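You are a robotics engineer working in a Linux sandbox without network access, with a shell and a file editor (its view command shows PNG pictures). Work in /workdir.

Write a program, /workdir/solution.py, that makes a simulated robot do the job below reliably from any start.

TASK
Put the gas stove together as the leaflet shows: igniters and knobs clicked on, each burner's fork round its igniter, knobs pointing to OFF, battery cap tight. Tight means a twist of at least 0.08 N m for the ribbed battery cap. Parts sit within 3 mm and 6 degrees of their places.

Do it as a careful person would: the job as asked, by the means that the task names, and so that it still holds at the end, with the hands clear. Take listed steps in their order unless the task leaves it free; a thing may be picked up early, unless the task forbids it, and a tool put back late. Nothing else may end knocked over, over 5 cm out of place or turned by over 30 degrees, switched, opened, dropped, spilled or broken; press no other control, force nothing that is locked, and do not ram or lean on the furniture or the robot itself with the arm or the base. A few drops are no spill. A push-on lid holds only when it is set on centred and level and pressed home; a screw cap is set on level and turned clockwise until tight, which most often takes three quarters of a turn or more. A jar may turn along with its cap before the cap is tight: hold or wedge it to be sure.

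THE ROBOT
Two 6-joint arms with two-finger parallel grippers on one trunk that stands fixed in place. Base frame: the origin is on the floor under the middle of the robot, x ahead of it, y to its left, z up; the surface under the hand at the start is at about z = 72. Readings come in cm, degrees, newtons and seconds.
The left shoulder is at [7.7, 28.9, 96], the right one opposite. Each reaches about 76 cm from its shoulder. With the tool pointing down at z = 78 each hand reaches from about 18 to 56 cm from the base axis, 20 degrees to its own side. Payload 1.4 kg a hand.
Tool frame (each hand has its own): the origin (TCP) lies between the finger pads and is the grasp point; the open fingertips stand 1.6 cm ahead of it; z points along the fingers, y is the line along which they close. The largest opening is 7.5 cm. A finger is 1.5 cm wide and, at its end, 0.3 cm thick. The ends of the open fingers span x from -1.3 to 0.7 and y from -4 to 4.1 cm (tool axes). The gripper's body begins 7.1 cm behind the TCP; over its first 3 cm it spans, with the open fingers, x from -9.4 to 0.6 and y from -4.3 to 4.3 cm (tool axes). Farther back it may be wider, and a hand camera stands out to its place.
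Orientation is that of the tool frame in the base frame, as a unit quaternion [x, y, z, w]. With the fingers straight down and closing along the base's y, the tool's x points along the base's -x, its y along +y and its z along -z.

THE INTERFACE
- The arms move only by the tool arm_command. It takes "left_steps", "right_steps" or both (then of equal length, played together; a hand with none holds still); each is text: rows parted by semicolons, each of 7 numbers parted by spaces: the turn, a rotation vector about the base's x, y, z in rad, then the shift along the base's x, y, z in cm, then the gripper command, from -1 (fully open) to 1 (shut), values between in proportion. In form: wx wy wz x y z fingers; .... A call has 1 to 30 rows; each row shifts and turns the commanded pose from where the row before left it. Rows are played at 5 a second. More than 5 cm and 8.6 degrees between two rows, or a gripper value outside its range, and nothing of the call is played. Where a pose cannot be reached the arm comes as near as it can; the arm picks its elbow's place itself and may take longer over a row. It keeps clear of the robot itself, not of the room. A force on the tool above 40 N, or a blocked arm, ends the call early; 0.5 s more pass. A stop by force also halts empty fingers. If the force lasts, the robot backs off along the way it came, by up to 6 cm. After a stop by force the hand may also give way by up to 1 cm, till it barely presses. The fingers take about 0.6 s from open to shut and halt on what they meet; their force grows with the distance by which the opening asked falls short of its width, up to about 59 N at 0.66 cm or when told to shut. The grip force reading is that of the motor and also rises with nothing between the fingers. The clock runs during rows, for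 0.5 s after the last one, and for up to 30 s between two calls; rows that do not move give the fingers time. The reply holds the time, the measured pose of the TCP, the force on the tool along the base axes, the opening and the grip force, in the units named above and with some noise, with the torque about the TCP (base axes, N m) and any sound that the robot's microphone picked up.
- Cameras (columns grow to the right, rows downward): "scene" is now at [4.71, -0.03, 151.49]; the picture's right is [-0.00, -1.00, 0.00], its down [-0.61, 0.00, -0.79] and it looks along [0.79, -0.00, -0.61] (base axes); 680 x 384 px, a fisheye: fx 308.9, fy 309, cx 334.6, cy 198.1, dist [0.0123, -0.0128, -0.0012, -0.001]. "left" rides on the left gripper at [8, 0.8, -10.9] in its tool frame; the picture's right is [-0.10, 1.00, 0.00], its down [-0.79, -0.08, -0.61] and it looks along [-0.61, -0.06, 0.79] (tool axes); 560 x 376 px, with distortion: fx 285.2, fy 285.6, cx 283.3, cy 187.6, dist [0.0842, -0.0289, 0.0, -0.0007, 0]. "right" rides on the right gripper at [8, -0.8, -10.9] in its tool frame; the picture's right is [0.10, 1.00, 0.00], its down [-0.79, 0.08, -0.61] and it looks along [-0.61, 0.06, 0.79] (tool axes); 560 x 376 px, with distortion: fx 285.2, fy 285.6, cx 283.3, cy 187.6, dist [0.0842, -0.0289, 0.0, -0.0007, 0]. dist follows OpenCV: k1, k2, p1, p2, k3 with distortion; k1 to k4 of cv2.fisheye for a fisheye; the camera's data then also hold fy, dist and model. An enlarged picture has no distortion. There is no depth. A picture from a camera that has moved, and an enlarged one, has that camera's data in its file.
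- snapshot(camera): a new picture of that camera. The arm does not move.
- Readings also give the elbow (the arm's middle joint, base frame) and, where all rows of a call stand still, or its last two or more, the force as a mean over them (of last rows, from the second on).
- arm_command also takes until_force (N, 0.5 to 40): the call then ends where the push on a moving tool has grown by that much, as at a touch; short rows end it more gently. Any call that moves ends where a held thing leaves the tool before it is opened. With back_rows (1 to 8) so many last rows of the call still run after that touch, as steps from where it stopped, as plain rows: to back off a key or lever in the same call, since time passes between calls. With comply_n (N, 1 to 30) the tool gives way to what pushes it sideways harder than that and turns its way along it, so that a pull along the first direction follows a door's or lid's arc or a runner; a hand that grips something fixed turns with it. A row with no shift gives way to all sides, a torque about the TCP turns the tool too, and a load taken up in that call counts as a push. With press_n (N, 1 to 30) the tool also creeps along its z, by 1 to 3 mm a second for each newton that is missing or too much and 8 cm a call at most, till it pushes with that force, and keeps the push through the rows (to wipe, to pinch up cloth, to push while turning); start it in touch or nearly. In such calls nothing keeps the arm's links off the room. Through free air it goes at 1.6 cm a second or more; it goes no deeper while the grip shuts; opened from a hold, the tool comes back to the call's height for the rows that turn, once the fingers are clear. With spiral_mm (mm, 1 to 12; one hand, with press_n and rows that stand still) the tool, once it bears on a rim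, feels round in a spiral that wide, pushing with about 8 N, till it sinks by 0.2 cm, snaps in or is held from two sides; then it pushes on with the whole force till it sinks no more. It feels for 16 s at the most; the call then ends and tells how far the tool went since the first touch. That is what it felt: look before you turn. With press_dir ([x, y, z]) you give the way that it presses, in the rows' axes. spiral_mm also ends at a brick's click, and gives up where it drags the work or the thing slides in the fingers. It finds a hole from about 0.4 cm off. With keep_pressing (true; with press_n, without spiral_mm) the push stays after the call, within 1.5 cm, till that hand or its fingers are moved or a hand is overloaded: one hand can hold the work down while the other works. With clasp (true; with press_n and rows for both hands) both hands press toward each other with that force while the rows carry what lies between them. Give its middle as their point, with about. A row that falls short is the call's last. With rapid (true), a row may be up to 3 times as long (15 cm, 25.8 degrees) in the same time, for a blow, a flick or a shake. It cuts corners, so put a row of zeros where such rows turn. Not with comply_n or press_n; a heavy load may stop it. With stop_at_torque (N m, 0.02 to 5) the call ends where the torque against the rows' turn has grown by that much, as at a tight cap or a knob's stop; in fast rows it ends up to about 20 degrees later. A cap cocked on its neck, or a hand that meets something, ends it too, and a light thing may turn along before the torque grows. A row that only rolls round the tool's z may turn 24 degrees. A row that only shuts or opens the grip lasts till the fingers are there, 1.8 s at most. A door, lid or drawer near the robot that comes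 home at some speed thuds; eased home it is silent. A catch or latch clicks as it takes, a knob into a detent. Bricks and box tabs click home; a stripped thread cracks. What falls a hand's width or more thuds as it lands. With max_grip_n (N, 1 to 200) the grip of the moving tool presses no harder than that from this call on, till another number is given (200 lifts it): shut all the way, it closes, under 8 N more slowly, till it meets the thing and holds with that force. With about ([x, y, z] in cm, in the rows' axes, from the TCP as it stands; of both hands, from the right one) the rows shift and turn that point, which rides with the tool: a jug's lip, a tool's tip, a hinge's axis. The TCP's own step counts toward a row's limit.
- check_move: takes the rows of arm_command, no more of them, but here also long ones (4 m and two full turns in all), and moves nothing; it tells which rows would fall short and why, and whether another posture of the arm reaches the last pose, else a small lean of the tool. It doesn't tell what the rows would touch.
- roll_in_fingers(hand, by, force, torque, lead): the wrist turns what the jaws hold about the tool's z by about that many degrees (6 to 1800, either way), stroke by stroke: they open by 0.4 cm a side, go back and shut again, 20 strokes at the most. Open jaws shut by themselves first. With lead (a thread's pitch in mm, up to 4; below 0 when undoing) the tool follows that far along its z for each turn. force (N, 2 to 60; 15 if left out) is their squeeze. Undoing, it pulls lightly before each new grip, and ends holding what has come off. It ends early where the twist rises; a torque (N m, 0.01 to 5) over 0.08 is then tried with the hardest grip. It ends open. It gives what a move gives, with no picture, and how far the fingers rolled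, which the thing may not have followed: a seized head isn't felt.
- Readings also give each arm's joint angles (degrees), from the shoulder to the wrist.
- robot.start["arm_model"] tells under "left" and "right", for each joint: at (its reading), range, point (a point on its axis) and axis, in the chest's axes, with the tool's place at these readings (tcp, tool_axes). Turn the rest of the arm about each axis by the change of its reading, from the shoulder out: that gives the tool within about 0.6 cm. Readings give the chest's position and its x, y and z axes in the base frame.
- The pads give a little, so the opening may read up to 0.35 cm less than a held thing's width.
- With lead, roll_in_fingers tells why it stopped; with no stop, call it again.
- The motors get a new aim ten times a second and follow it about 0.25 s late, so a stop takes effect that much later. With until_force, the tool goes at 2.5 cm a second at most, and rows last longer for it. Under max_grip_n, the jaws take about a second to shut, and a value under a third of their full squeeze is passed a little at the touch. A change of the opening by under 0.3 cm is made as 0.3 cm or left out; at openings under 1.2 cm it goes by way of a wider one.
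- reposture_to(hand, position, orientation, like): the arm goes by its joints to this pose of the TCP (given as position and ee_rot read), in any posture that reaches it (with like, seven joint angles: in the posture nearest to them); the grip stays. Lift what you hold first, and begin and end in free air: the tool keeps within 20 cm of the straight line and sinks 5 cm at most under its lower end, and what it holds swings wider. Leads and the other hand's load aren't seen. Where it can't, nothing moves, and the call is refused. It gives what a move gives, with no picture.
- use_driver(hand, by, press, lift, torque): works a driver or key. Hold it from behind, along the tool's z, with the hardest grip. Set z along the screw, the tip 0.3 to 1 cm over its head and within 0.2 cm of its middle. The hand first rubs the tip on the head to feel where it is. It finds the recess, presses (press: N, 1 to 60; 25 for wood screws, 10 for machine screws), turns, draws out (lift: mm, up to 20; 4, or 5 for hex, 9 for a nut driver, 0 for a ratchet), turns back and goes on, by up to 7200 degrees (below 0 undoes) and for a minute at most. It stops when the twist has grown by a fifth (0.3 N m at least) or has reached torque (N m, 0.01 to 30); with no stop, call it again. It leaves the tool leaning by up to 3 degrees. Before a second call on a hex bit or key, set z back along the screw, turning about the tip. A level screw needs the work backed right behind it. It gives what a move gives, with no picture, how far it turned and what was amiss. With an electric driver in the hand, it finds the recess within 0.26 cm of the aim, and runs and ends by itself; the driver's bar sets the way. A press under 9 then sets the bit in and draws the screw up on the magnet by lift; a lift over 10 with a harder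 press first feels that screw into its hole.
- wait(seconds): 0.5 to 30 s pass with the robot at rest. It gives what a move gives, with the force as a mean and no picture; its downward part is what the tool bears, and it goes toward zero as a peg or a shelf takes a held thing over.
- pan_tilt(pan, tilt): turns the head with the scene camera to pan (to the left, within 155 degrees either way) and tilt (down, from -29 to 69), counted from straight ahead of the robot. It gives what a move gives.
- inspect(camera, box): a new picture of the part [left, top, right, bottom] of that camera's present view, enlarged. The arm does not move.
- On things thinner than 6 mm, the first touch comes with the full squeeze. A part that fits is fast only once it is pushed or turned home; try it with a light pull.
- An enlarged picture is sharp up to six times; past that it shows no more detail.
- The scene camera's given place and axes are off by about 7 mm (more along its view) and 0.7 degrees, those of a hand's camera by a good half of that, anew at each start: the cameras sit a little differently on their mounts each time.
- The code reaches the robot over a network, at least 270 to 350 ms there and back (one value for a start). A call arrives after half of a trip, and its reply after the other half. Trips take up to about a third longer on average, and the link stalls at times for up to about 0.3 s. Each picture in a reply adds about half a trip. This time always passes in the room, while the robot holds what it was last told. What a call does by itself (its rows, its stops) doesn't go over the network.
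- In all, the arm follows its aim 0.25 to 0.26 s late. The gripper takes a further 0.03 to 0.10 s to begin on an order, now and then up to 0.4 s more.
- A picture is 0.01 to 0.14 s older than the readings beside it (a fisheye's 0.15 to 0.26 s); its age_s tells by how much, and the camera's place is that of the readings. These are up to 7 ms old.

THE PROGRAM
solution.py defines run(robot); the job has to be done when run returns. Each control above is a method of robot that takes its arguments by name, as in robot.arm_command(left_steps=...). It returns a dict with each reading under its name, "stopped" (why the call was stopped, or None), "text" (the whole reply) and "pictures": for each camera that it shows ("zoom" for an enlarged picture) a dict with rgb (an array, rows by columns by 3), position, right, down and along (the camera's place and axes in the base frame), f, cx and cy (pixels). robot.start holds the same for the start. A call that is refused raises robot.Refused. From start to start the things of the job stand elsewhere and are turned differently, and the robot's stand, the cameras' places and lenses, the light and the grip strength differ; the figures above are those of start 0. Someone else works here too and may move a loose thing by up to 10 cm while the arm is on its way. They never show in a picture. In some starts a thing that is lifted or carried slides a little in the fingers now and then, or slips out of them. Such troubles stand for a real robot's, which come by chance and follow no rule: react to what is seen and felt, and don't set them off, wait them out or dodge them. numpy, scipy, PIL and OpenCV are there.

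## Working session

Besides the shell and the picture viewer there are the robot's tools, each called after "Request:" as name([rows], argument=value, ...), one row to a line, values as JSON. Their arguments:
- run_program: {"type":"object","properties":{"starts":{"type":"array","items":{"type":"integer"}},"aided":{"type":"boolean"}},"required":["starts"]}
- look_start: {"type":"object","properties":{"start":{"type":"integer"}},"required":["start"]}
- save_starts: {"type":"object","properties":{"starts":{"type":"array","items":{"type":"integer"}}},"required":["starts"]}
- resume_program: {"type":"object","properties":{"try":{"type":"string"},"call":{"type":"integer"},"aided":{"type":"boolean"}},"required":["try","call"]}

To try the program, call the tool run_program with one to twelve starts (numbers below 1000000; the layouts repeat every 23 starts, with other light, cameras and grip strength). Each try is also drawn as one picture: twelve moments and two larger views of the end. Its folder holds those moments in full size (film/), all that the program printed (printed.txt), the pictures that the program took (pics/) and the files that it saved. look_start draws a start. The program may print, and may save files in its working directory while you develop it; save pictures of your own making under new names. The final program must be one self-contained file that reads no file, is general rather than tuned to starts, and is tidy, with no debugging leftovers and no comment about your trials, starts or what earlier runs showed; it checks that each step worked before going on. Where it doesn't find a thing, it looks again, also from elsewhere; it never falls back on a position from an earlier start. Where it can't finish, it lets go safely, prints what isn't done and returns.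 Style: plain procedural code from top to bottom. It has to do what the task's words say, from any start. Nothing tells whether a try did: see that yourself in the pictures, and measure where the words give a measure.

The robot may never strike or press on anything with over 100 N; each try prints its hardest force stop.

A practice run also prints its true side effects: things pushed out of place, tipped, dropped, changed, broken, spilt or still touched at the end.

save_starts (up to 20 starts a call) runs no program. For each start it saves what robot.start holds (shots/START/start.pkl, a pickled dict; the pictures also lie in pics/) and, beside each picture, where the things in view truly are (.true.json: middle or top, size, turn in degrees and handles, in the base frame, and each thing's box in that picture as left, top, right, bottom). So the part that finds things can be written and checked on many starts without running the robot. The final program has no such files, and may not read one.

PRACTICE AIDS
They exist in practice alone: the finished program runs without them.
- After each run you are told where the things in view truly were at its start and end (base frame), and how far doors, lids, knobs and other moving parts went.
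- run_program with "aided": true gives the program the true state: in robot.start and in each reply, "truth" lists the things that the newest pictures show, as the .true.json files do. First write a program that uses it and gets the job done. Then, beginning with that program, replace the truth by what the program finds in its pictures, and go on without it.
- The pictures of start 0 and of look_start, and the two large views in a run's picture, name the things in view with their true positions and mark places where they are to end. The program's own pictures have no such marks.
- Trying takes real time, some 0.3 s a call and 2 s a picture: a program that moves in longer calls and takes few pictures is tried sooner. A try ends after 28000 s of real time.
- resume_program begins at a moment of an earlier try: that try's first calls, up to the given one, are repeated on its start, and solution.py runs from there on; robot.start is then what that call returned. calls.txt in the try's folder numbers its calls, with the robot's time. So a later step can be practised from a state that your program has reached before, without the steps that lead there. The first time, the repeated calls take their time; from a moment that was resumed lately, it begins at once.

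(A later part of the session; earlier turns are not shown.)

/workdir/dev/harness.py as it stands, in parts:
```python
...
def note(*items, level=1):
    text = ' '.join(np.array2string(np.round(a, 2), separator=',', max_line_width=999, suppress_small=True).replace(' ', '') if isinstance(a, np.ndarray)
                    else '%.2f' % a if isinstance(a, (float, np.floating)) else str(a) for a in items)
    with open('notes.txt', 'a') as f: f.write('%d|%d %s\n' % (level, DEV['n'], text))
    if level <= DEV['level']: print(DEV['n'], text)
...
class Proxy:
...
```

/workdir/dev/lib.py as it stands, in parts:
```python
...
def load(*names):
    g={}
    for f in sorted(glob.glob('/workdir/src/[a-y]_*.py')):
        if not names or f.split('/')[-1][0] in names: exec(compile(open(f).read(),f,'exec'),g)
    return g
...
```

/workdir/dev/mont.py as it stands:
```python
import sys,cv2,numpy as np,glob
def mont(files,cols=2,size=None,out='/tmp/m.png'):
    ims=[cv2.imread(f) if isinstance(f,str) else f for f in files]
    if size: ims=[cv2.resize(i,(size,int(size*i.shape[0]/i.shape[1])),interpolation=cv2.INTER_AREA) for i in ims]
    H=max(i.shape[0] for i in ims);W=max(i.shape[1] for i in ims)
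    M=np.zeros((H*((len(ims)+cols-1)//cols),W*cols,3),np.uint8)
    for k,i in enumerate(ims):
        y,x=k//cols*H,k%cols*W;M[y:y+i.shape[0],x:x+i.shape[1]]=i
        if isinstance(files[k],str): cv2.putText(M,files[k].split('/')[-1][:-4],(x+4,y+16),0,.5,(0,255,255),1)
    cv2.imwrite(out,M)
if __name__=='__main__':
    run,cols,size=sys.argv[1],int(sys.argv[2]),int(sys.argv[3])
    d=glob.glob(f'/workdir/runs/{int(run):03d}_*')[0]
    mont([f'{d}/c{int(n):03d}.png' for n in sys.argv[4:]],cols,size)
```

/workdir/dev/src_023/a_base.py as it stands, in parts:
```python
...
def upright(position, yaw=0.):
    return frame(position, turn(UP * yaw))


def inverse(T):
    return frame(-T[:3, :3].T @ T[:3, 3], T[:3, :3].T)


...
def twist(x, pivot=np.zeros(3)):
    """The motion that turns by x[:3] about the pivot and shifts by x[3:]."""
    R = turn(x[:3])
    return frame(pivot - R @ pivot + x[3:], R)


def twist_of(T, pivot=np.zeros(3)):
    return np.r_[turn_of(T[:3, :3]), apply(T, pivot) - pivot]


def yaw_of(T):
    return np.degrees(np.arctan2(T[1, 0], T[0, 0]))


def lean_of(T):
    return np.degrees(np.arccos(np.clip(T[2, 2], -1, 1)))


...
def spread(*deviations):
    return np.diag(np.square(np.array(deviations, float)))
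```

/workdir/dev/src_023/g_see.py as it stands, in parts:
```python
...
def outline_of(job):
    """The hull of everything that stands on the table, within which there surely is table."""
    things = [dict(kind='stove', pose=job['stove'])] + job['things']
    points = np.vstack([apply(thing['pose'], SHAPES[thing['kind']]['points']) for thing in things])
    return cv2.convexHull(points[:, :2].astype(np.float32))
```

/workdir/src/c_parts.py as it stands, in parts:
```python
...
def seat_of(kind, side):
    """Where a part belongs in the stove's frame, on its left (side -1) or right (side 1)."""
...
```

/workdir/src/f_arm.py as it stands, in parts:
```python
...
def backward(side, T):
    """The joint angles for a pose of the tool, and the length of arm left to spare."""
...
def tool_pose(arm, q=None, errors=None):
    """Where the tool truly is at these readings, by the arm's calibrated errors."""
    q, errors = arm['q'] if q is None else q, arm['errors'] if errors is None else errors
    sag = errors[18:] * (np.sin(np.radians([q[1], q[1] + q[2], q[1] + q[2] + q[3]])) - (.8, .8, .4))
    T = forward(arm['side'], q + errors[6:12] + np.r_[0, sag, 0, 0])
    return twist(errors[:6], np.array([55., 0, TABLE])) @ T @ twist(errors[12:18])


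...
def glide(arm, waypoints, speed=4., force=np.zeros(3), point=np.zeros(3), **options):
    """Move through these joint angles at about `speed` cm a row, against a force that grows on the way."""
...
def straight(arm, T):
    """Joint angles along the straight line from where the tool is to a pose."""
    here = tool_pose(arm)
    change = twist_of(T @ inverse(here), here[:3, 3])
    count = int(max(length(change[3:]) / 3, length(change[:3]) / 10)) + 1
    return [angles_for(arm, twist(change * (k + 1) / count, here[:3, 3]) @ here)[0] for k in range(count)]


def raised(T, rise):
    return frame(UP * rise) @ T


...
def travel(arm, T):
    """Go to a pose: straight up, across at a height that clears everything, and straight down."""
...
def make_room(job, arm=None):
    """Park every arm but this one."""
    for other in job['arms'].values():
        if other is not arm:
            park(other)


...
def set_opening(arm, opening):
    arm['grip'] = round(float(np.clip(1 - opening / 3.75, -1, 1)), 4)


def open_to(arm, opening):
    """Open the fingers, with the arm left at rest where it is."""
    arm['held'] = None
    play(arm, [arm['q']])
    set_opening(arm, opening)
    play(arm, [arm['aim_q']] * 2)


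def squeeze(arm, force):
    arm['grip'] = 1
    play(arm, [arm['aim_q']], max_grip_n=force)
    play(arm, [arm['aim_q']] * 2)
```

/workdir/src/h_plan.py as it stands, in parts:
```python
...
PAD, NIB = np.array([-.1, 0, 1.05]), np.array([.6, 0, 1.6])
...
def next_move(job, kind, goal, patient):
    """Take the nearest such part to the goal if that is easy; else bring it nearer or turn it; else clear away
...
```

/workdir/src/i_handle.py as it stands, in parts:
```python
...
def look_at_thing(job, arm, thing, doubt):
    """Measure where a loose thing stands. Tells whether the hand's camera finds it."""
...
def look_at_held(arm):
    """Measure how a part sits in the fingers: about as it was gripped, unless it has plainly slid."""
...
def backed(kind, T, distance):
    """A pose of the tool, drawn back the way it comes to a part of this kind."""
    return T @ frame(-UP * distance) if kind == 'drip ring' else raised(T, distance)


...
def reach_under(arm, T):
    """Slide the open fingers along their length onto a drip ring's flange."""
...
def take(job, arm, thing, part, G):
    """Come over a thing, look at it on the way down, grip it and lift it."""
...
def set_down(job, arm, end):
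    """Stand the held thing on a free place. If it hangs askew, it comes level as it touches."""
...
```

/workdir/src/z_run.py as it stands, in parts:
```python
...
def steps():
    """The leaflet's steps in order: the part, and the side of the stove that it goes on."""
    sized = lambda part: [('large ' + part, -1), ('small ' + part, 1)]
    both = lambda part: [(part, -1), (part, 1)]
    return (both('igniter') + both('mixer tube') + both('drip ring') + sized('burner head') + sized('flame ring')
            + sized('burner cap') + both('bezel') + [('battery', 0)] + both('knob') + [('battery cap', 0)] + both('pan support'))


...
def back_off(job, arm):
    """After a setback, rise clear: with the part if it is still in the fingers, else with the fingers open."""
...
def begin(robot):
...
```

```bash
cd /workdir; cp -r src dev/src_024; cat > dev/r5.py <<'EOF'
def run(robot):
    robot = Proxy(robot); job = begin(robot); goal = job['stove'] @ seat_of('drip ring', -1)
    plan = next_move(job, 'drip ring', goal, False); arm = plan['arm']; make_room(job, arm)
    ring, G0, part = plan['thing'], plan['grasp'], dict(plan['part'], weight=1.8)
    W = ring['pose'] @ G0; z = W[:3, 2]; side = 1 if G0[2, 1] * 0 + (G0[:3, 1] @ np.r_[G0[:2, 3], 0]) > 0 else -1
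    for az, more, deep, force in ((0, 0, 0, 200), (6, 0, 0, 200), (12, 0, 0, 200), (18, 0, 0, 200), (0, 0, .3, 200), (0, 0, -.25, 200),
                                  (0, -8, 0, 200), (6, -8, 0, 200), (0, 8, 0, 200), (6, 8, 0, 200), (0, 0, 0, 25), (6, 0, 0, 25)):
        note('-----', az, more, deep, force, level=0)
        ring['pose'] = upright(ring['pose'][:3, 3], yaw_of(plan['thing0']) if 'thing0' in plan else yaw_of(ring['pose'])); plan.setdefault('thing0', ring['pose'])
        G = upright((0, 0, 0), az) @ G0 @ twist(np.r_[-side * more, 0, 0, 0, 0, deep], PAD)
        note('tilt', 180 - lean_of(G))
        try:
            take(job, arm, ring, dict(part, grip=force), G)
            glide(arm, straight(arm, raised(tool_pose(arm), 5)), 3)
            held = arm['held']; seen = look_at_held(arm)
            note('RESULT', az, more, deep, force, 'w', arm['width'], seen, twist_of(held['in_hand'] @ inverse(held['gripped']), PAD), level=0)
            set_down(job, arm, held['source']); ring = job['things'][-1]
        except Setback as e:
            note('failed', e, level=0); back_off(job, arm)
            if ring not in job['things']: job['things'].append(ring)
EOF
sed -i 's/if ring not in job\[.things.\]/if not any(t is ring for t in job["things"])/' dev/r5.py
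python dev/build.py --from 24 38 start3 --tail r5.py --level 0
```

```text
built 1640 lines
```

Request:
resume_program(try="024_start3", call=38)

```text
start 3: the program ran to its end; ended at 394 s after 192 calls; force stops 1, the hardest at 40 N; side effects: none; picture: runs/025_start3/film.png
truly, at the start (base frame, cm): cream gas stove middle [57.3, 2.6, 75.9], turned -92.0 degrees; brass mixer tube middle [39.4, 14.0, 74.6], turned -98.0 degrees; drip ring middle [41.2, 48.8, 72.9], turned -94.0 degrees; large flame ring middle [48.9, 31.5, 72.6], turned -107.0 degrees; large burner cap middle [39.5, 36.2, 72.7], turned -93.0 degrees; black pan support middle [61.6, 52.4, 74.4], turned -75.0 degrees; chrome knob bezel middle [38.3, 22.9, 72.4], turned -62.0 degrees; brass mixer tube middle [36.6, -5.8, 74.6], turned -98.0 degrees; drip ring middle [41.9, -38.8, 72.9], turned -74.0 degrees; small burner head middle [60.2, -28.1, 73.4], turned -90.0 degrees; small flame ring middle [47.7, -24.4, 72.6], turned -86.0 degrees; small burner cap middle [35.4, -22.1, 72.7], turned -87.0 degrees; black pan support middle [61.3, -42.4, 74.4], turned -98.0 degrees; chrome knob bezel middle [35.1, -14.7, 72.4], turned -85.0 degrees; green igniter battery middle [38.0, 4.1, 75.1], turned -98.0 degrees; white igniter middle [38.7, 9.1, 75.4], turned -98.0 degrees
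truly, at the end (base frame, cm): cream gas stove middle [57.3, 2.6, 75.9], turned -92.0 degrees; brass mixer tube middle [39.4, 14.0, 74.6], turned -98.0 degrees; drip ring middle [42.2, 40.2, 73.1], turned -66.0 degrees; large burner head middle [58.6, 31.5, 73.4], turned -78.0 degrees; large flame ring middle [48.9, 31.5, 72.6], turned -107.0 degrees; large burner cap middle [38.1, 32.6, 72.7], turned -112.0 degrees; black pan support middle [61.6, 52.4, 74.4], turned -75.0 degrees; chrome knob bezel middle [38.3, 22.9, 72.4], turned -62.0 degrees; brass mixer tube middle [36.6, -5.8, 74.6], turned -98.0 degrees; drip ring middle [41.9, -38.8, 72.9], turned -74.0 degrees; small burner head middle [60.2, -28.1, 73.4], turned -90.0 degrees; small flame ring middle [47.7, -24.4, 72.6], turned -86.0 degrees; small burner cap middle [35.4, -22.1, 72.7], turned -87.0 degrees; black pan support middle [61.3, -42.4, 74.4], turned -98.0 degrees; chrome knob bezel middle [35.1, -14.7, 72.4], turned -85.0 degrees; green igniter battery middle [38.0, 4.1, 75.1], turned -98.0 degrees
39 ----- 0 0 0 200
51 RESULT 0 0 0 200 w 0.66 False [0.,0.,0.,0.,-0.,-0.]
56 ----- 6 0 0 200
68 RESULT 6 0 0 200 w 0.70 True [-0.04,0.44,0.27,0.15,0.1,0.18]
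73 ----- 12 0 0 200
83 RESULT 12 0 0 200 w 0.65 True [0.62,0.27,-0.82,-0.08,0.11,0.06]
88 ----- 18 0 0 200
103 RESULT 18 0 0 200 w 0.65 True [0.87,1.05,-2.68,-0.22,0.11,0.08]
108 ----- 0 0 0.30 200
113 failed stopped in row 3 (left hand): the force on the tool passed its limit at 40 N (the readings are from after the stop); the commanded pose is now the measured one
117 ----- 0 0 -0.25 200
127 RESULT 0 0 -0.25 200 w 0.76 True [-2.11,1.66,-3.22,-0.16,0.05,0.03]
132 ----- 0 -8 0 200
145 RESULT 0 -8 0 200 w 0.66 True [8.04,0.22,-5.76,-0.21,0.05,0.19]
150 ----- 6 -8 0 200
161 RESULT 6 -8 0 200 w 0.65 False [0.,0.,0.,-0.,-0.,-0.]
166 ----- 0 8 0 200
176 RESULT 0 8 0 200 w 0.65 True [-6.,-0.42,-2.16,-0.16,0.14,0.02]
181 ----- 6 8 0 200
191 RESULT 6 8 0 200 w 0.65 True [-5.68,-0.15,-1.52,-0.34,0.14,0.01]
196 ----- 0 0 0 25
210 RESULT 0 0 0 25 w 0.72 False [0.,0.,0.,-0.,-0.,0.]
215 ----- 6 0 0 25
225 RESULT 6 0 0 25 w 0.72 True [-0.73,0.32,-0.3,0.03,0.1,0.02]
```

```bash
cd /workdir; grep -v "^[34]|" runs/025_start3/notes.txt | cut -c1-170 | grep -v settled | head -130; cd dev; python show.py 25_start3 4 340 held
```

```text
1|38 plan drip ring False 41.29 left 52.00
0|39 ----- 0 0 0 200
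1|39 tilt 52.00
1|41 thing drip ring 0.91 [-0.,-0.24,-0.01,0.3,0.09,0.46] 0.46
1|43 thing drip ring 0.92 [-0.07,-0.02,2.17,0.06,-0.1,0.18] 0.64
1|43 short 1.00
1|44 short 0.22
1|45 short 0.14
1|46 short 0.06
1|46 down [0.04,0.18,0.31,-0.11,0.07,-0.05] [-1.1,2.9,3.2]
1|48 gripped 0.76 [-0.19,0.18,-0.03,0.08,0.13,-0.17] gap 0.48
1|51 held 0.36 [0.89,-1.63,1.38,-0.13,-0.05,0.05]
1|51 held 0.38 [-6.14,3.16,-0.3,0.23,0.05,0.58]
1|51 held 0.36 [10.86,25.53,-14.92,0.,-1.23,-0.72]
0|51 RESULT 0 0 0 200 w 0.66 False [0.,0.,0.,0.,-0.,-0.]
0|56 ----- 6 0 0 200
1|56 tilt 52.00
1|58 thing drip ring 0.90 [0.05,-0.18,-0.05,0.28,-0.62,-0.05] 0.59
1|60 thing drip ring 0.92 [-0.15,-0.09,-0.27,-0.02,-0.14,0.07] 0.66
1|60 short 1.14
1|62 short 0.27
1|63 short 0.07
1|63 down [-0.18,-0.36,0.71,0.02,0.11,0.01] [1.3,8.3,0.2]
1|65 gripped 0.70 [-0.34,0.49,0.14,-0.01,0.08,-0.17] gap 0.44
1|68 held 0.89 [-0.04,0.44,0.27,0.15,0.1,0.18]
0|68 RESULT 6 0 0 200 w 0.70 True [-0.04,0.44,0.27,0.15,0.1,0.18]
0|73 ----- 12 0 0 200
1|73 tilt 52.00
1|75 thing drip ring 0.90 [-0.16,-0.36,-0.02,0.03,-0.11,-0.] 0.66
1|77 thing drip ring 0.90 [-0.11,0.25,-0.56,-0.1,-0.24,-0.18] 0.49
1|77 short 1.55
1|78 short 0.07
1|78 down [0.35,0.,0.03,0.12,0.12,0.11] [-1.2,0.9,2.8]
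1|80 gripped 0.65 [-0.15,0.26,-0.15,0.17,0.14,-0.05] gap 0.56
1|83 held 0.90 [0.62,0.27,-0.82,-0.08,0.11,0.06]
0|83 RESULT 12 0 0 200 w 0.65 True [0.62,0.27,-0.82,-0.08,0.11,0.06]
0|88 ----- 18 0 0 200
1|88 tilt 52.00
1|90 thing drip ring 0.88 [-0.17,-0.27,-0.47,0.24,0.12,0.13] 0.62
1|92 thing drip ring 0.90 [-0.08,0.1,-0.44,-0.05,-0.24,-0.1] 0.52
1|92 short 1.30
1|94 short 0.23
1|97 short 0.19
1|98 short 0.00
1|98 down [0.21,0.22,0.18,0.1,0.02,0.08] [-2.6,0.7,3.8]
1|100 gripped 0.65 [-0.31,0.22,-0.61,0.21,0.24,-0.15] gap 0.57
1|103 held 0.91 [0.87,1.05,-2.68,-0.22,0.11,0.08]
0|103 RESULT 18 0 0 200 w 0.65 True [0.87,1.05,-2.68,-0.22,0.11,0.08]
0|108 ----- 0 0 0.30 200
1|108 tilt 52.00
1|110 thing drip ring 0.87 [-1.9,0.41,0.,0.42,0.17,0.07] 0.60
1|112 thing drip ring 0.91 [-0.15,0.03,0.39,0.02,-0.15,0.06] 0.66
1|112 short 1.37
1|113 STOP stopped in row 3 (left hand): the force on the tool passed its limit at 40 N (the readings are from after the stop); the commanded pose is now the measured one
0|113 failed stopped in row 3 (left hand): the force on the tool passed its limit at 40 N (the readings are from after the stop); the commanded pose is now the measured o
0|117 ----- 0 0 -0.25 200
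1|117 tilt 52.00
1|119 thing drip ring 0.87 [-1.88,0.41,0.02,0.,0.18,-0.06] 0.61
1|121 thing drip ring 0.88 [-0.15,0.,-0.53,0.03,-0.12,0.07] 0.68
1|121 short 1.48
1|122 short -0.30
1|122 down [0.1,-0.05,-0.32,0.15,-0.29,-0.06] [0.5,3.4,3.1]
1|124 gripped 0.76 [-0.56,0.22,-0.11,0.08,0.31,-0.37] gap 0.54
1|127 held 0.91 [-2.11,1.66,-3.22,-0.16,0.05,0.03]
0|127 RESULT 0 0 -0.25 200 w 0.76 True [-2.11,1.66,-3.22,-0.16,0.05,0.03]
0|132 ----- 0 -8 0 200
1|132 tilt 60.00
1|134 thing drip ring 0.88 [-1.94,0.3,0.01,0.42,0.6,-0.04] 0.66
1|136 thing drip ring 0.88 [-0.11,0.08,-1.91,0.01,-0.18,0.] 0.67
1|136 short 1.54
1|139 short 0.48
1|140 short 0.03
1|140 down [0.26,-0.16,0.33,0.09,0.05,0.06] [-3.9,-4.1,4.9]
1|142 gripped 0.66 [-0.79,0.64,-0.21,0.14,0.08,-0.22] gap 0.39
1|145 held 0.40 [2.42,-0.99,1.49,-0.,-0.33,0.1]
1|145 held 0.93 [8.04,0.22,-5.76,-0.21,0.05,0.19]
0|145 RESULT 0 -8 0 200 w 0.66 True [8.04,0.22,-5.76,-0.21,0.05,0.19]
0|150 ----- 6 -8 0 200
1|150 tilt 60.00
1|152 thing drip ring 0.91 [-2.04,0.19,-0.01,0.7,0.36,0.02] 0.70
1|154 thing drip ring 0.91 [-0.1,0.03,-0.65,-0.02,-0.16,0.03] 0.73
1|154 short 1.42
1|155 short 0.14
1|156 short 0.06
1|156 down [-0.75,0.26,0.88,-0.04,0.,0.08] [-0.9,2.8,1.1]
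1|158 gripped 0.75 [-0.77,0.33,0.01,0.03,0.23,-0.11] gap 0.57
1|161 held 0.41 [-0.73,-1.09,2.26,0.03,0.03,-0.07]
1|161 held 0.42 [8.17,1.09,-0.89,0.03,0.,0.4]
1|161 held 0.48 [6.27,16.92,-16.46,0.1,-0.59,-0.18]
0|161 RESULT 6 -8 0 200 w 0.65 False [0.,0.,0.,-0.,-0.,-0.]
0|166 ----- 0 8 0 200
1|166 tilt 44.00
1|168 thing drip ring 0.91 [-1.98,0.56,-0.,0.57,0.49,-0.19] 0.57
1|170 thing drip ring 0.92 [-0.11,0.11,0.16,0.01,-0.17,0.05] 0.62
1|170 short 1.55
1|171 short -0.04
1|171 down [0.21,0.26,-0.25,0.06,-0.07,0.03] [-0.4,1.3,2.8]
1|173 gripped 0.66 [-1.3,0.4,0.14,0.19,0.62,-0.14] gap 0.67
1|176 held 0.41 [0.8,0.13,0.22,0.07,-0.02,-0.05]
1|176 held 0.93 [-6.,-0.42,-2.16,-0.16,0.14,0.02]
0|176 RESULT 0 8 0 200 w 0.65 True [-6.,-0.42,-2.16,-0.16,0.14,0.02]
0|181 ----- 6 8 0 200
1|181 tilt 44.00
1|183 thing drip ring 0.92 [-1.95,0.61,0.,0.46,0.3,0.09] 0.72
1|185 thing drip ring 0.91 [-0.18,0.08,-0.61,-0.07,-0.06,-0.1] 0.62
1|185 short 1.38
1|186 short -0.02
1|186 down [0.54,-0.21,-0.15,0.08,0.03,-0.01] [-1.5,-0.7,3.6]
1|188 gripped 0.66 [-1.62,0.74,-0.12,0.21,0.58,-0.16] gap 0.65
1|191 held 0.91 [-5.68,-0.15,-1.52,-0.34,0.14,0.01]
0|191 RESULT 6 8 0 200 w 0.65 True [-5.68,-0.15,-1.52,-0.34,0.14,0.01]
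0|196 ----- 0 0 0 25
1|196 tilt 52.00
1|198 thing drip ring 0.89 [-2.,0.75,0.01,0.56,0.4,-0.01] 0.63
1|200 thing drip ring 0.84 [-0.11,0.05,-0.37,0.01,-0.02,0.02] 0.65
1|200 short 1.33
1|201 short 0.13
1|204 short 0.14
1|205 short -0.09
1|205 down [0.3,0.13,-0.1,0.09,-0.09,0.03] [-1.6,-1.4,2.8]
1|207 gripped 0.79 [0.05,0.57,-0.58,0.28,0.08,-0.17] gap 0.32
1|210 held 0.37 [-3.3,-0.67,0.4,-0.08,0.07,0.02]
1|210 held 0.42 [-13.66,-1.97,3.26,0.,0.76,-0.11]
1|210 held 0.30 [11.71,29.06,-26.17,0.06,-0.13,-0.31]
0|210 RESULT 0 0 0 25 w 0.72 False [0.,0.,0.,-0.,-0.,0.]
0|215 ----- 6 0 0 25
1|215 tilt 52.00
1|217 thing drip ring 0.86 [-1.79,0.87,0.03,0.57,0.19,0.08] 0.75
1|219 thing drip ring 0.86 [-0.22,0.1,-0.87,-0.09,-0.25,-0.07] 0.67
1|219 short 1.38
```

View /tmp/m.png

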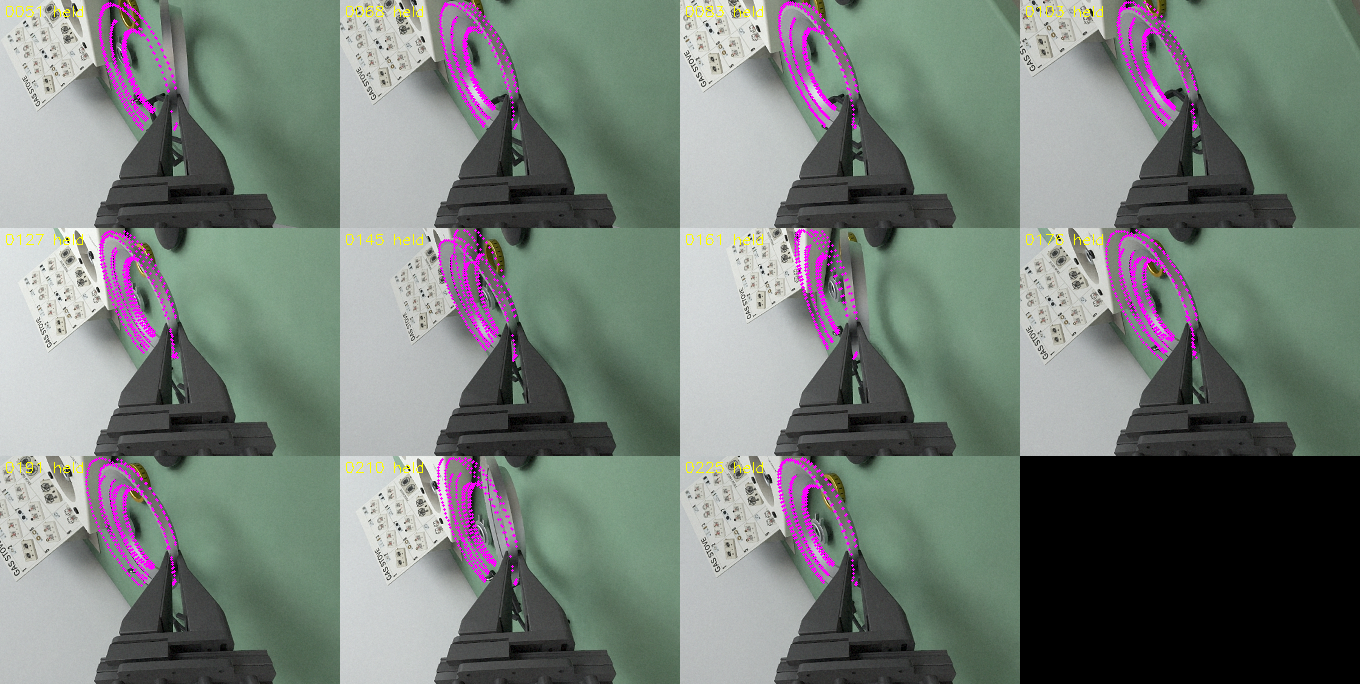

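```bash
cd /workdir; cat > dev/r5.py <<'EOF'
def run(robot):
    robot = Proxy(robot); job = begin(robot); goal = job['stove'] @ seat_of('drip ring', -1)
    plan = next_move(job, 'drip ring', goal, False); arm = plan['arm']; make_room(job, arm)
    ring, G0, part = plan['thing'], plan['grasp'], dict(plan['part'], weight=1.8)
    side = 1 if (G0[:3, 1] @ np.r_[G0[:2, 3], 0]) > 0 else -1; yaw0 = yaw_of(ring['pose'])
    set_opening(arm, 1.9); travel(arm, backed('drip ring', ring['pose'] @ G0, 3.5))
    look_at_thing(job, arm, ring, spread(1.5, 1.5, .01, .7, .7, .5))
    for az, more in [(a, 0) for a in range(0, 46, 4)] + [(a, 7) for a in range(44, 15, -4)]:
        G = upright((0, 0, 0), az) @ G0 @ twist(np.r_[-side * more, 0, 0, 0, 0, 0], PAD)
        try:
            glide(arm, straight(arm, backed('drip ring', ring['pose'] @ G, 1.4)), 2)
            look_at_thing(job, arm, ring, spread(.3, .3, .01, .15, .15, .2))
            reach_under(arm, ring['pose'] @ G)
            squeeze(arm, 200)
            note('RESULT', az, more, 'w', arm['width'], twist_of(inverse(ring['pose'] @ G) @ tool_pose(arm), PAD), level=0)
            open_to(arm, 1.9)
            glide(arm, straight(arm, backed('drip ring', tool_pose(arm), 1.4)), 2)
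        except Setback as e:
            note('failed', e, level=0); back_off(job, arm)
EOF
python dev/build.py --from 24 38 start3 --tail r5.py --level 0
```

```text
built 1639 lines
```

Request:
resume_program(try="024_start3", call=38)

```text
start 3: the program ran to its end; ended at 396 s after 207 calls; force stops 1, the hardest at 40 N; side effects: none; picture: runs/026_start3/film.png
truly, at the start (base frame, cm): cream gas stove middle [57.3, 2.6, 75.9], turned -92.0 degrees; brass mixer tube middle [39.4, 14.0, 74.6], turned -98.0 degrees; drip ring middle [41.2, 48.8, 72.9], turned -94.0 degrees; large flame ring middle [48.9, 31.5, 72.6], turned -107.0 degrees; large burner cap middle [39.5, 36.2, 72.7], turned -93.0 degrees; black pan support middle [61.6, 52.4, 74.4], turned -75.0 degrees; chrome knob bezel middle [38.3, 22.9, 72.4], turned -62.0 degrees; brass mixer tube middle [36.6, -5.8, 74.6], turned -98.0 degrees; drip ring middle [41.9, -38.8, 72.9], turned -74.0 degrees; small burner head middle [60.2, -28.1, 73.4], turned -90.0 degrees; small flame ring middle [47.7, -24.4, 72.6], turned -86.0 degrees; small burner cap middle [35.4, -22.1, 72.7], turned -87.0 degrees; black pan support middle [61.3, -42.4, 74.4], turned -98.0 degrees; chrome knob bezel middle [35.1, -14.7, 72.4], turned -85.0 degrees; green igniter battery middle [38.0, 4.1, 75.1], turned -98.0 degrees; white igniter middle [38.7, 9.1, 75.4], turned -98.0 degrees
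truly, at the end (base frame, cm): cream gas stove middle [57.3, 2.6, 75.9], turned -92.0 degrees; brass mixer tube middle [39.4, 14.0, 74.6], turned -98.0 degrees; drip ring middle [47.7, 49.1, 72.9], turned -38.0 degrees; large burner head middle [58.6, 31.5, 73.4], turned -78.0 degrees; large flame ring middle [48.9, 31.5, 72.6], turned -107.0 degrees; large burner cap middle [39.5, 36.2, 72.7], turned -93.0 degrees; black pan support middle [62.3, 52.5, 74.4], turned -75.0 degrees; chrome knob bezel middle [38.3, 22.9, 72.4], turned -62.0 degrees; brass mixer tube middle [36.6, -5.8, 74.6], turned -98.0 degrees; drip ring middle [41.9, -38.8, 72.9], turned -74.0 degrees; small burner head middle [60.2, -28.1, 73.4], turned -90.0 degrees; small flame ring middle [47.7, -24.4, 72.6], turned -86.0 degrees; small burner cap middle [35.4, -22.1, 72.7], turned -87.0 degrees; black pan support middle [61.3, -42.4, 74.4], turned -98.0 degrees; chrome knob bezel middle [35.1, -14.7, 72.4], turned -85.0 degrees; green igniter battery middle [38.0, 4.1, 75.1], turned -98.0 degrees
48 RESULT 0 0 w 0.78 [0.39,-0.41,-0.31,-0.07,-0.19,0.06]
57 RESULT 4 0 w 0.74 [0.31,-0.15,-0.22,-0.01,-0.18,0.15]
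68 RESULT 8 0 w 0.64 [0.61,-0.21,-0.46,0.01,-0.24,0.12]
77 RESULT 12 0 w 0.63 [0.68,-0.22,-0.33,-0.03,-0.28,0.22]
85 RESULT 16 0 w 0.63 [0.67,-0.41,0.12,-0.19,-0.23,0.23]
93 RESULT 20 0 w 0.64 [0.41,-0.28,0.36,-0.12,-0.2,0.23]
101 RESULT 24 0 w 0.64 [0.65,-0.42,0.42,-0.26,-0.28,0.23]
111 RESULT 28 0 w 0.64 [0.71,-0.12,-0.18,-0.12,-0.32,0.]
122 RESULT 32 0 w 0.65 [0.45,0.11,-0.22,-0.07,-0.35,0.04]
131 RESULT 36 0 w 0.65 [0.7,0.08,-0.05,-0.14,-0.27,0.1]
146 RESULT 40 0 w 0.65 [-0.52,0.92,-1.17,-0.28,-0.42,0.08]
158 RESULT 44 0 w 0.65 [0.42,-0.17,0.08,-0.23,-0.19,0.09]
166 RESULT 44 7 w 0.67 [0.92,-0.32,0.53,-0.33,-0.59,0.37]
174 RESULT 40 7 w 0.67 [1.12,-0.16,-0.,-0.33,-0.51,0.12]
188 RESULT 36 7 w 0.73 [-0.05,0.47,-0.78,-0.16,-0.33,-0.03]
196 RESULT 32 7 w 0.82 [0.66,-0.31,0.63,-0.24,-0.31,0.16]
206 RESULT 28 7 w 0.82 [0.15,0.14,-0.29,-0.12,-0.32,-0.04]
212 failed stopped in row 3 (left hand): the force on the tool passed its limit at 40 N (the readings are from after the stop); the commanded pose is now the measured one
233 RESULT 20 7 w 0.00 [0.68,0.,-1.01,-0.08,-0.52,-0.69]
242 RESULT 16 7 w 0.79 [0.84,0.13,0.36,-0.09,-0.63,0.15]
```

```bash
cd /workdir/dev; cat > dry.py <<'EOF'
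from lib import *
g=load();exec(open('/workdir/src/z_run.py').read(),g);globals().update({k:v for k,v in g.items() if not k.startswith('__')})
g['note']=lambda *a,level=0:0
L=pickle.load(open('layouts.pkl','rb'))
st=pickle.load(open('/workdir/runs/024_start0/'+sorted(f.split('/')[-1] for f in glob.glob('/workdir/runs/024_start0/state*'))[0],'rb'))
for s in map(int,sys.argv[1].split(',')):
    S,th=L[s];job=dict(stove=S,things=list(th),seated=[],arms={n:dict(a,errors=a['errors']*0) for n,a in st['arms'].items()});out=[];t=time.time();job['outline']=outline_of(job)
    for n,(kind,side) in enumerate(steps()):
        seat=seat_of(kind,side);goal=S@seat;txt=f'{n}:'
        for at in range(5):
            try: p=next_move(job,kind,goal,at<2)
            except Setback: txt+='X';break
            arm,G,end,x=p['arm'],p['grasp'],S@p['end'],p['thing'];a,b=backward(arm['side'],x['pose']@G),backward(arm['side'],end@G)
            txt+=('' if x['kind']==kind else x['kind'][:3]+' ')+f"{arm['name'][0]}{180-lean_of(G):.0f}/{p['cost']:.0f}"+(f"(sp{a[1]:.1f})" if a[1]<1.2 else '')
            job['things']=[y for y in job['things'] if y is not x]
            if not p['fetch']: break
            txt+='@%.0f,%.0f,%.0f>'%tuple((inverse(S)@end)[:3,3]);job['things'].append(dict(kind=x['kind'],pose=end))
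        job['seated'].append((kind,seat));out.append(txt)
    print(s,round(time.time()-t),'stove %.0f,%.0f'%tuple(S[:2,3]),' '.join(out),flush=True)
EOF
(python dry.py 0,1,2,3,4,5,6,7,8,9 > /tmp/d1.txt & python dry.py 10,11,12,13,14,15,16,17,18,19 > /tmp/d2.txt; wait); cat /tmp/d1.txt /tmp/d2.txt
```

```text
0 10 stove 61,6 0:l25/25 1:r40/40 2:l30/32 3:r45/45 4:l52/37 5:r52/37 6:l30/34 7:r45/71 8:l35/35 9:r45/45 10:l35/46 11:l53/66 12:l0/8 13:r20/20 14:l20/20 15:l40/66@-16,-10,6>l10/16 16:r35/55@16,-9,6>r20/31 17:r58/89(sp1.2)@-5,-10,6>l20/29 18:l30/46 19:r45/75
1 10 stove 63,4 0:l30/30 1:r35/35 2:l40/44 3:r45/46 4:l52/40 5:r52/35 6:l40/54 7:r45/72 8:l40/40 9:r45/45 10:l40/65 11:r45/58 12:l15/18 13:r20/20 14:l20/20 15:l30/61@-16,-10,6>l15/20 16:r53/100@16,-10,6>r20/32 17:r35/39 18:l40/63 19:r40/66
2 9 stove 57,21 0:l10/10 1:l20/20 2:l20/20 3:l30/30 4:l52/32 5:l52/36 6:l20/30 7:l45/72 8:l20/20 9:l30/30 10:l20/20 11:l30/30 12:l0/1 13:l0/3 14:l0/0 15:l45/88@-29,-11,0>l0/2 16:r30/65@27,-10,0>l30/57 17:pan r0/12@45,-10,0>r58/111(sp0.8)@-5,-9,6>l0/4 18:l45/73 19:l50/66
3 8 stove 56,4 0:l15/15 1:r25/25 2:l25/25 3:r30/30 4:l52/39 5:r52/35 6:l25/28 7:r30/42 8:l25/25 9:r30/30 10:l25/25 11:r30/41 12:l10/12 13:r0/5 14:l10/10 15:l45/73@-16,-9,6>l0/2 16:r40/74@16,-9,6>r5/11 17:r58/95@-5,-9,6>l15/23 18:l25/46 19:r25/43
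4 10 stove 62,7 0:l25/25 1:r40/40 2:l35/35 3:r45/48 4:l52/41 5:r52/36 6:l40/74 7:r45/76 8:l35/39 9:r45/51 10:l35/45 11:l50/50 12:l15/15 13:r20/20 14:l15/15 15:l45/66@-28,-9,0>l10/14 16:r35/73@28,-13,0>r25/38 17:r56/67@-5,-9,6>l20/32 18:l35/60 19:r40/65
5 13 stove 61,4 0:l25/25 1:r35/35 2:l35/35 3:r40/40 4:l52/37 5:r52/35 6:l35/65 7:r20/52@5,-10,6>r40/69 8:l35/35 9:r40/40 10:l35/44 11:r40/65 12:l10/10 13:r15/15 14:l20/20 15:l53/100@-16,-10,6>l10/15 16:r50/116@16,-10,6>r15/21 17:pan r15/34@40,-12,0>r56/64@-5,-9,6>r30/31 18:l35/61 19:r35/58
6 11 stove 61,5 0:l30/30 1:r35/35 2:l35/35 3:r40/43 4:l52/41 5:r52/37 6:l10/76(sp0.9)@-16,-10,6>l35/45 7:r40/53 8:l35/35 9:r40/40 10:l40/63 11:r40/45 12:l10/10 13:r20/20 14:l20/20 15:l35/54@-16,-10,6>l10/13 16:r35/81@16,-10,6>r20/33 17:r58/124(sp0.6)@-5,-10,6>l20/32 18:l40/58 19:r35/57
7 7 stove 58,3 0:l20/20 1:r25/25 2:l30/30 3:r30/30 4:l52/37 5:r52/33 6:l30/42 7:r30/40 8:l30/30 9:r35/35 10:l30/33 11:r35/49 12:l0/3 13:r10/14 14:l15/15 15:l35/54@-16,-9,6>l5/9 16:X 17:r50/55@-5,-10,6>r25/25 18:l35/59 19:r30/41
8 9 stove 57,8 0:l15/15 1:r30/30 2:l20/20 3:r40/40 4:l52/38 5:r52/35 6:l20/24 7:r40/63 8:l25/25 9:r40/40 10:l25/31 11:l45/45 12:l10/12 13:r15/15 14:l5/9 15:l45/71@-28,1,0>l5/8 16:r30/60@16,-9,6>r15/24 17:r58/78@-5,-10,6>l10/15 18:l25/44 19:r35/57
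10 1 stove 42,39 0:X 1:X 2:X 3:X 4:X 5:X 6:l20/26 7:l0/20 8:X 9:l0/0 10:X 11:l0/0 12:l0/0 13:X 14:X 15:l35/69@-16,-10,6>l0/6 16:X 17:l35/47 18:l50/70 19:l10/23Traceback (most recent call last):
  File "/workdir/dev/dry.py", line 7, in <module>
    S,th=L[s];job=dict(stove=S,things=list(th),seated=[],arms={n:dict(a,errors=a['errors']*0) for n,a in st['arms'].items()});out=[];t=time.time();job['outline']=outline_of(job)
         ~^^^
KeyError: 11
Traceback (most recent call last):
  File "/workdir/dev/dry.py", line 7, in <module>
    S,th=L[s];job=dict(stove=S,things=list(th),seated=[],arms={n:dict(a,errors=a['errors']*0) for n,a in st['arms'].items()});out=[];t=time.time();job['outline']=outline_of(job)
         ~^^^
KeyError: 9
```

```bash
cd /workdir/dev; cat mklay.py; python - <<'EOF'
import json,glob,pickle,numpy as np
for s in range(20):
    th={}
    for f in glob.glob(f'/workdir/shots/{s}/pics/*.true.json'):
        t=json.load(open(f));t=t['things'] if isinstance(t,dict) else t
        for x in t: th[(x['name'],tuple(np.round(x.get('centre',x.get('top')),1)))]=x
    d=pickle.load(open(f'/workdir/shots/{s}/start.pkl','rb'))
    st=[x for k,x in th.items() if 'stove' in k[0] and 'leaf' not in k[0]]
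    print(s,len(th),[(np.round(x['centre'],1).tolist(),[v for k,v in x.items() if 'turn' in k or 'yaw' in k]) for x in st][:1],d['head pan, tilt'],d['left_position'],d['right_position'])
EOF
```

```text
from lib import *
import makers
g=load('a','b','c','d','e');globals().update({k:v for k,v in g.items() if not k.startswith('__')})
g['note']=lambda *a,level=0:0
out={}
for s in (0,1,2,3,4,5,6,7,8,10):
    ps,S,L=makers.survey_pics(s);w=read_picture(rawpic(f'011_start{s}',4));m,T=find_stove(w);T2,q,_=fit_pose(ps[1],SHAPES['stove'],T,spread(.8,.8,3,1.2,1.2,1))
    S=upright([*T2[:2,3],72],yaw_of(T2));E=S@inverse(T2)
    for p in ps:p['pose']=E@p['pose']
    th=find_things(ps,ON_TABLE,table_grid(S[:3,3],70,.45))
    for rack in [t['pose'] for t in th if t['kind']=='rack']: th+=[dict(kind=k,pose=rack@frame((x,0,z))) for k,x,z in IN_RACK]
    out[s]=(S,th);pickle.dump(out,open('layouts.pkl','wb'))
0 16 [([61.2, 4.7, 75.9], [-85.0])] [-0.2, 37.6] [31.28, 10.92, 96.42] [30.47, -13.42, 100.01]
1 16 [([62.5, 2.9, 75.9], [-91.0])] [-8.0, 55.2] [29.89, 14.71, 99.75] [30.29, -13.52, 98.81]
2 16 [([56.4, 20.7, 75.9], [-85.0])] [-5.1, 68.0] [28.66, 27.35, 96.09] [26.92, -1.99, 96.31]
3 16 [([57.3, 2.6, 75.9], [-92.0])] [6.8, 62.0] [30.24, 14.17, 96.31] [25.34, -46.97, 96.06]
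4 16 [([62.4, 6.0, 75.9], [-92.0])] [21.7, 60.2] [29.77, 15.52, 102.73] [26.39, -46.5, 100.19]
5 16 [([61.5, 2.7, 75.9], [-90.0])] [-5.8, 35.6] [27.26, 44.83, 98.72] [34.89, -18.84, 96.23]
6 16 [([61.1, 4.7, 75.9], [-95.0])] [0.0, 50.3] [30.63, 13.23, 99.9] [26.2, -46.43, 101.71]
7 16 [([58.7, 2.0, 75.9], [-92.0])] [8.2, 62.1] [34.79, 18.74, 96.22] [30.34, -13.19, 96.27]
8 16 [([58.6, 6.0, 75.9], [-85.0])] [-8.6, 38.4] [29.66, 14.89, 96.28] [30.46, -13.0, 96.25]
9 16 [([61.2, 6.1, 75.9], [-83.0])] [10.8, 64.7] [30.64, 12.86, 96.42] [26.17, -45.89, 96.04]
10 16 [([41.3, 38.2, 75.9], [-94.0])] [41.3, 68.8] [18.39, 62.73, 96.28] [27.09, 1.08, 96.3]
11 16 [([59.9, 4.4, 75.9], [-82.0])] [-15.3, 68.8] [30.09, 14.29, 96.23] [25.94, -46.38, 95.98]
12 16 [([62.9, 6.0, 75.9], [-97.0])] [3.8, 68.8] [29.68, 15.29, 101.21] [25.99, -46.46, 96.04]
13 16 [([62.5, 6.3, 75.9], [-91.0])] [-7.8, 59.3] [25.92, 47.09, 95.9] [26.02, -8.32, 100.9]
14 16 [([60.1, 5.0, 75.9], [-99.0])] [12.7, 68.8] [30.6, 13.04, 99.4] [29.71, -15.13, 100.62]
15 16 [([58.7, 5.1, 75.9], [-90.0])] [-19.5, 57.7] [26.23, 46.22, 99.3] [26.49, -46.0, 101.6]
16 16 [([60.9, 5.6, 75.9], [-100.0])] [-23.7, 59.8] [31.15, 11.24, 96.24] [29.79, -14.64, 98.27]
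17 16 [([58.2, 7.0, 75.9], [-86.0])] [5.1, 63.7] [31.15, 11.2, 96.26] [30.05, -14.34, 96.17]
18 16 [([57.2, 3.3, 75.9], [-91.0])] [22.7, 57.4] [26.03, 46.23, 98.56] [35.07, -18.05, 96.22]
19 16 [([62.8, 6.0, 75.9], [-87.0])] [-14.7, 46.5] [29.78, 15.28, 98.58] [26.56, -45.44, 99.53]
```

```bash
cd /workdir; ls runs/011_start10 shots/10/pics; cat runs/011_start10/printed.txt | head -20
```

```text
runs/011_start10:
c004.png
c005.png
c006.png
c007.png
calls.txt
film
film.png
log.pkl
pics
printed.txt
solution.py

shots/10/pics:
000_left.json
000_left.png
000_left.true.json
000_right.json
000_right.png
000_right.true.json
000_scene.json
000_scene.png
000_scene.true.json
```

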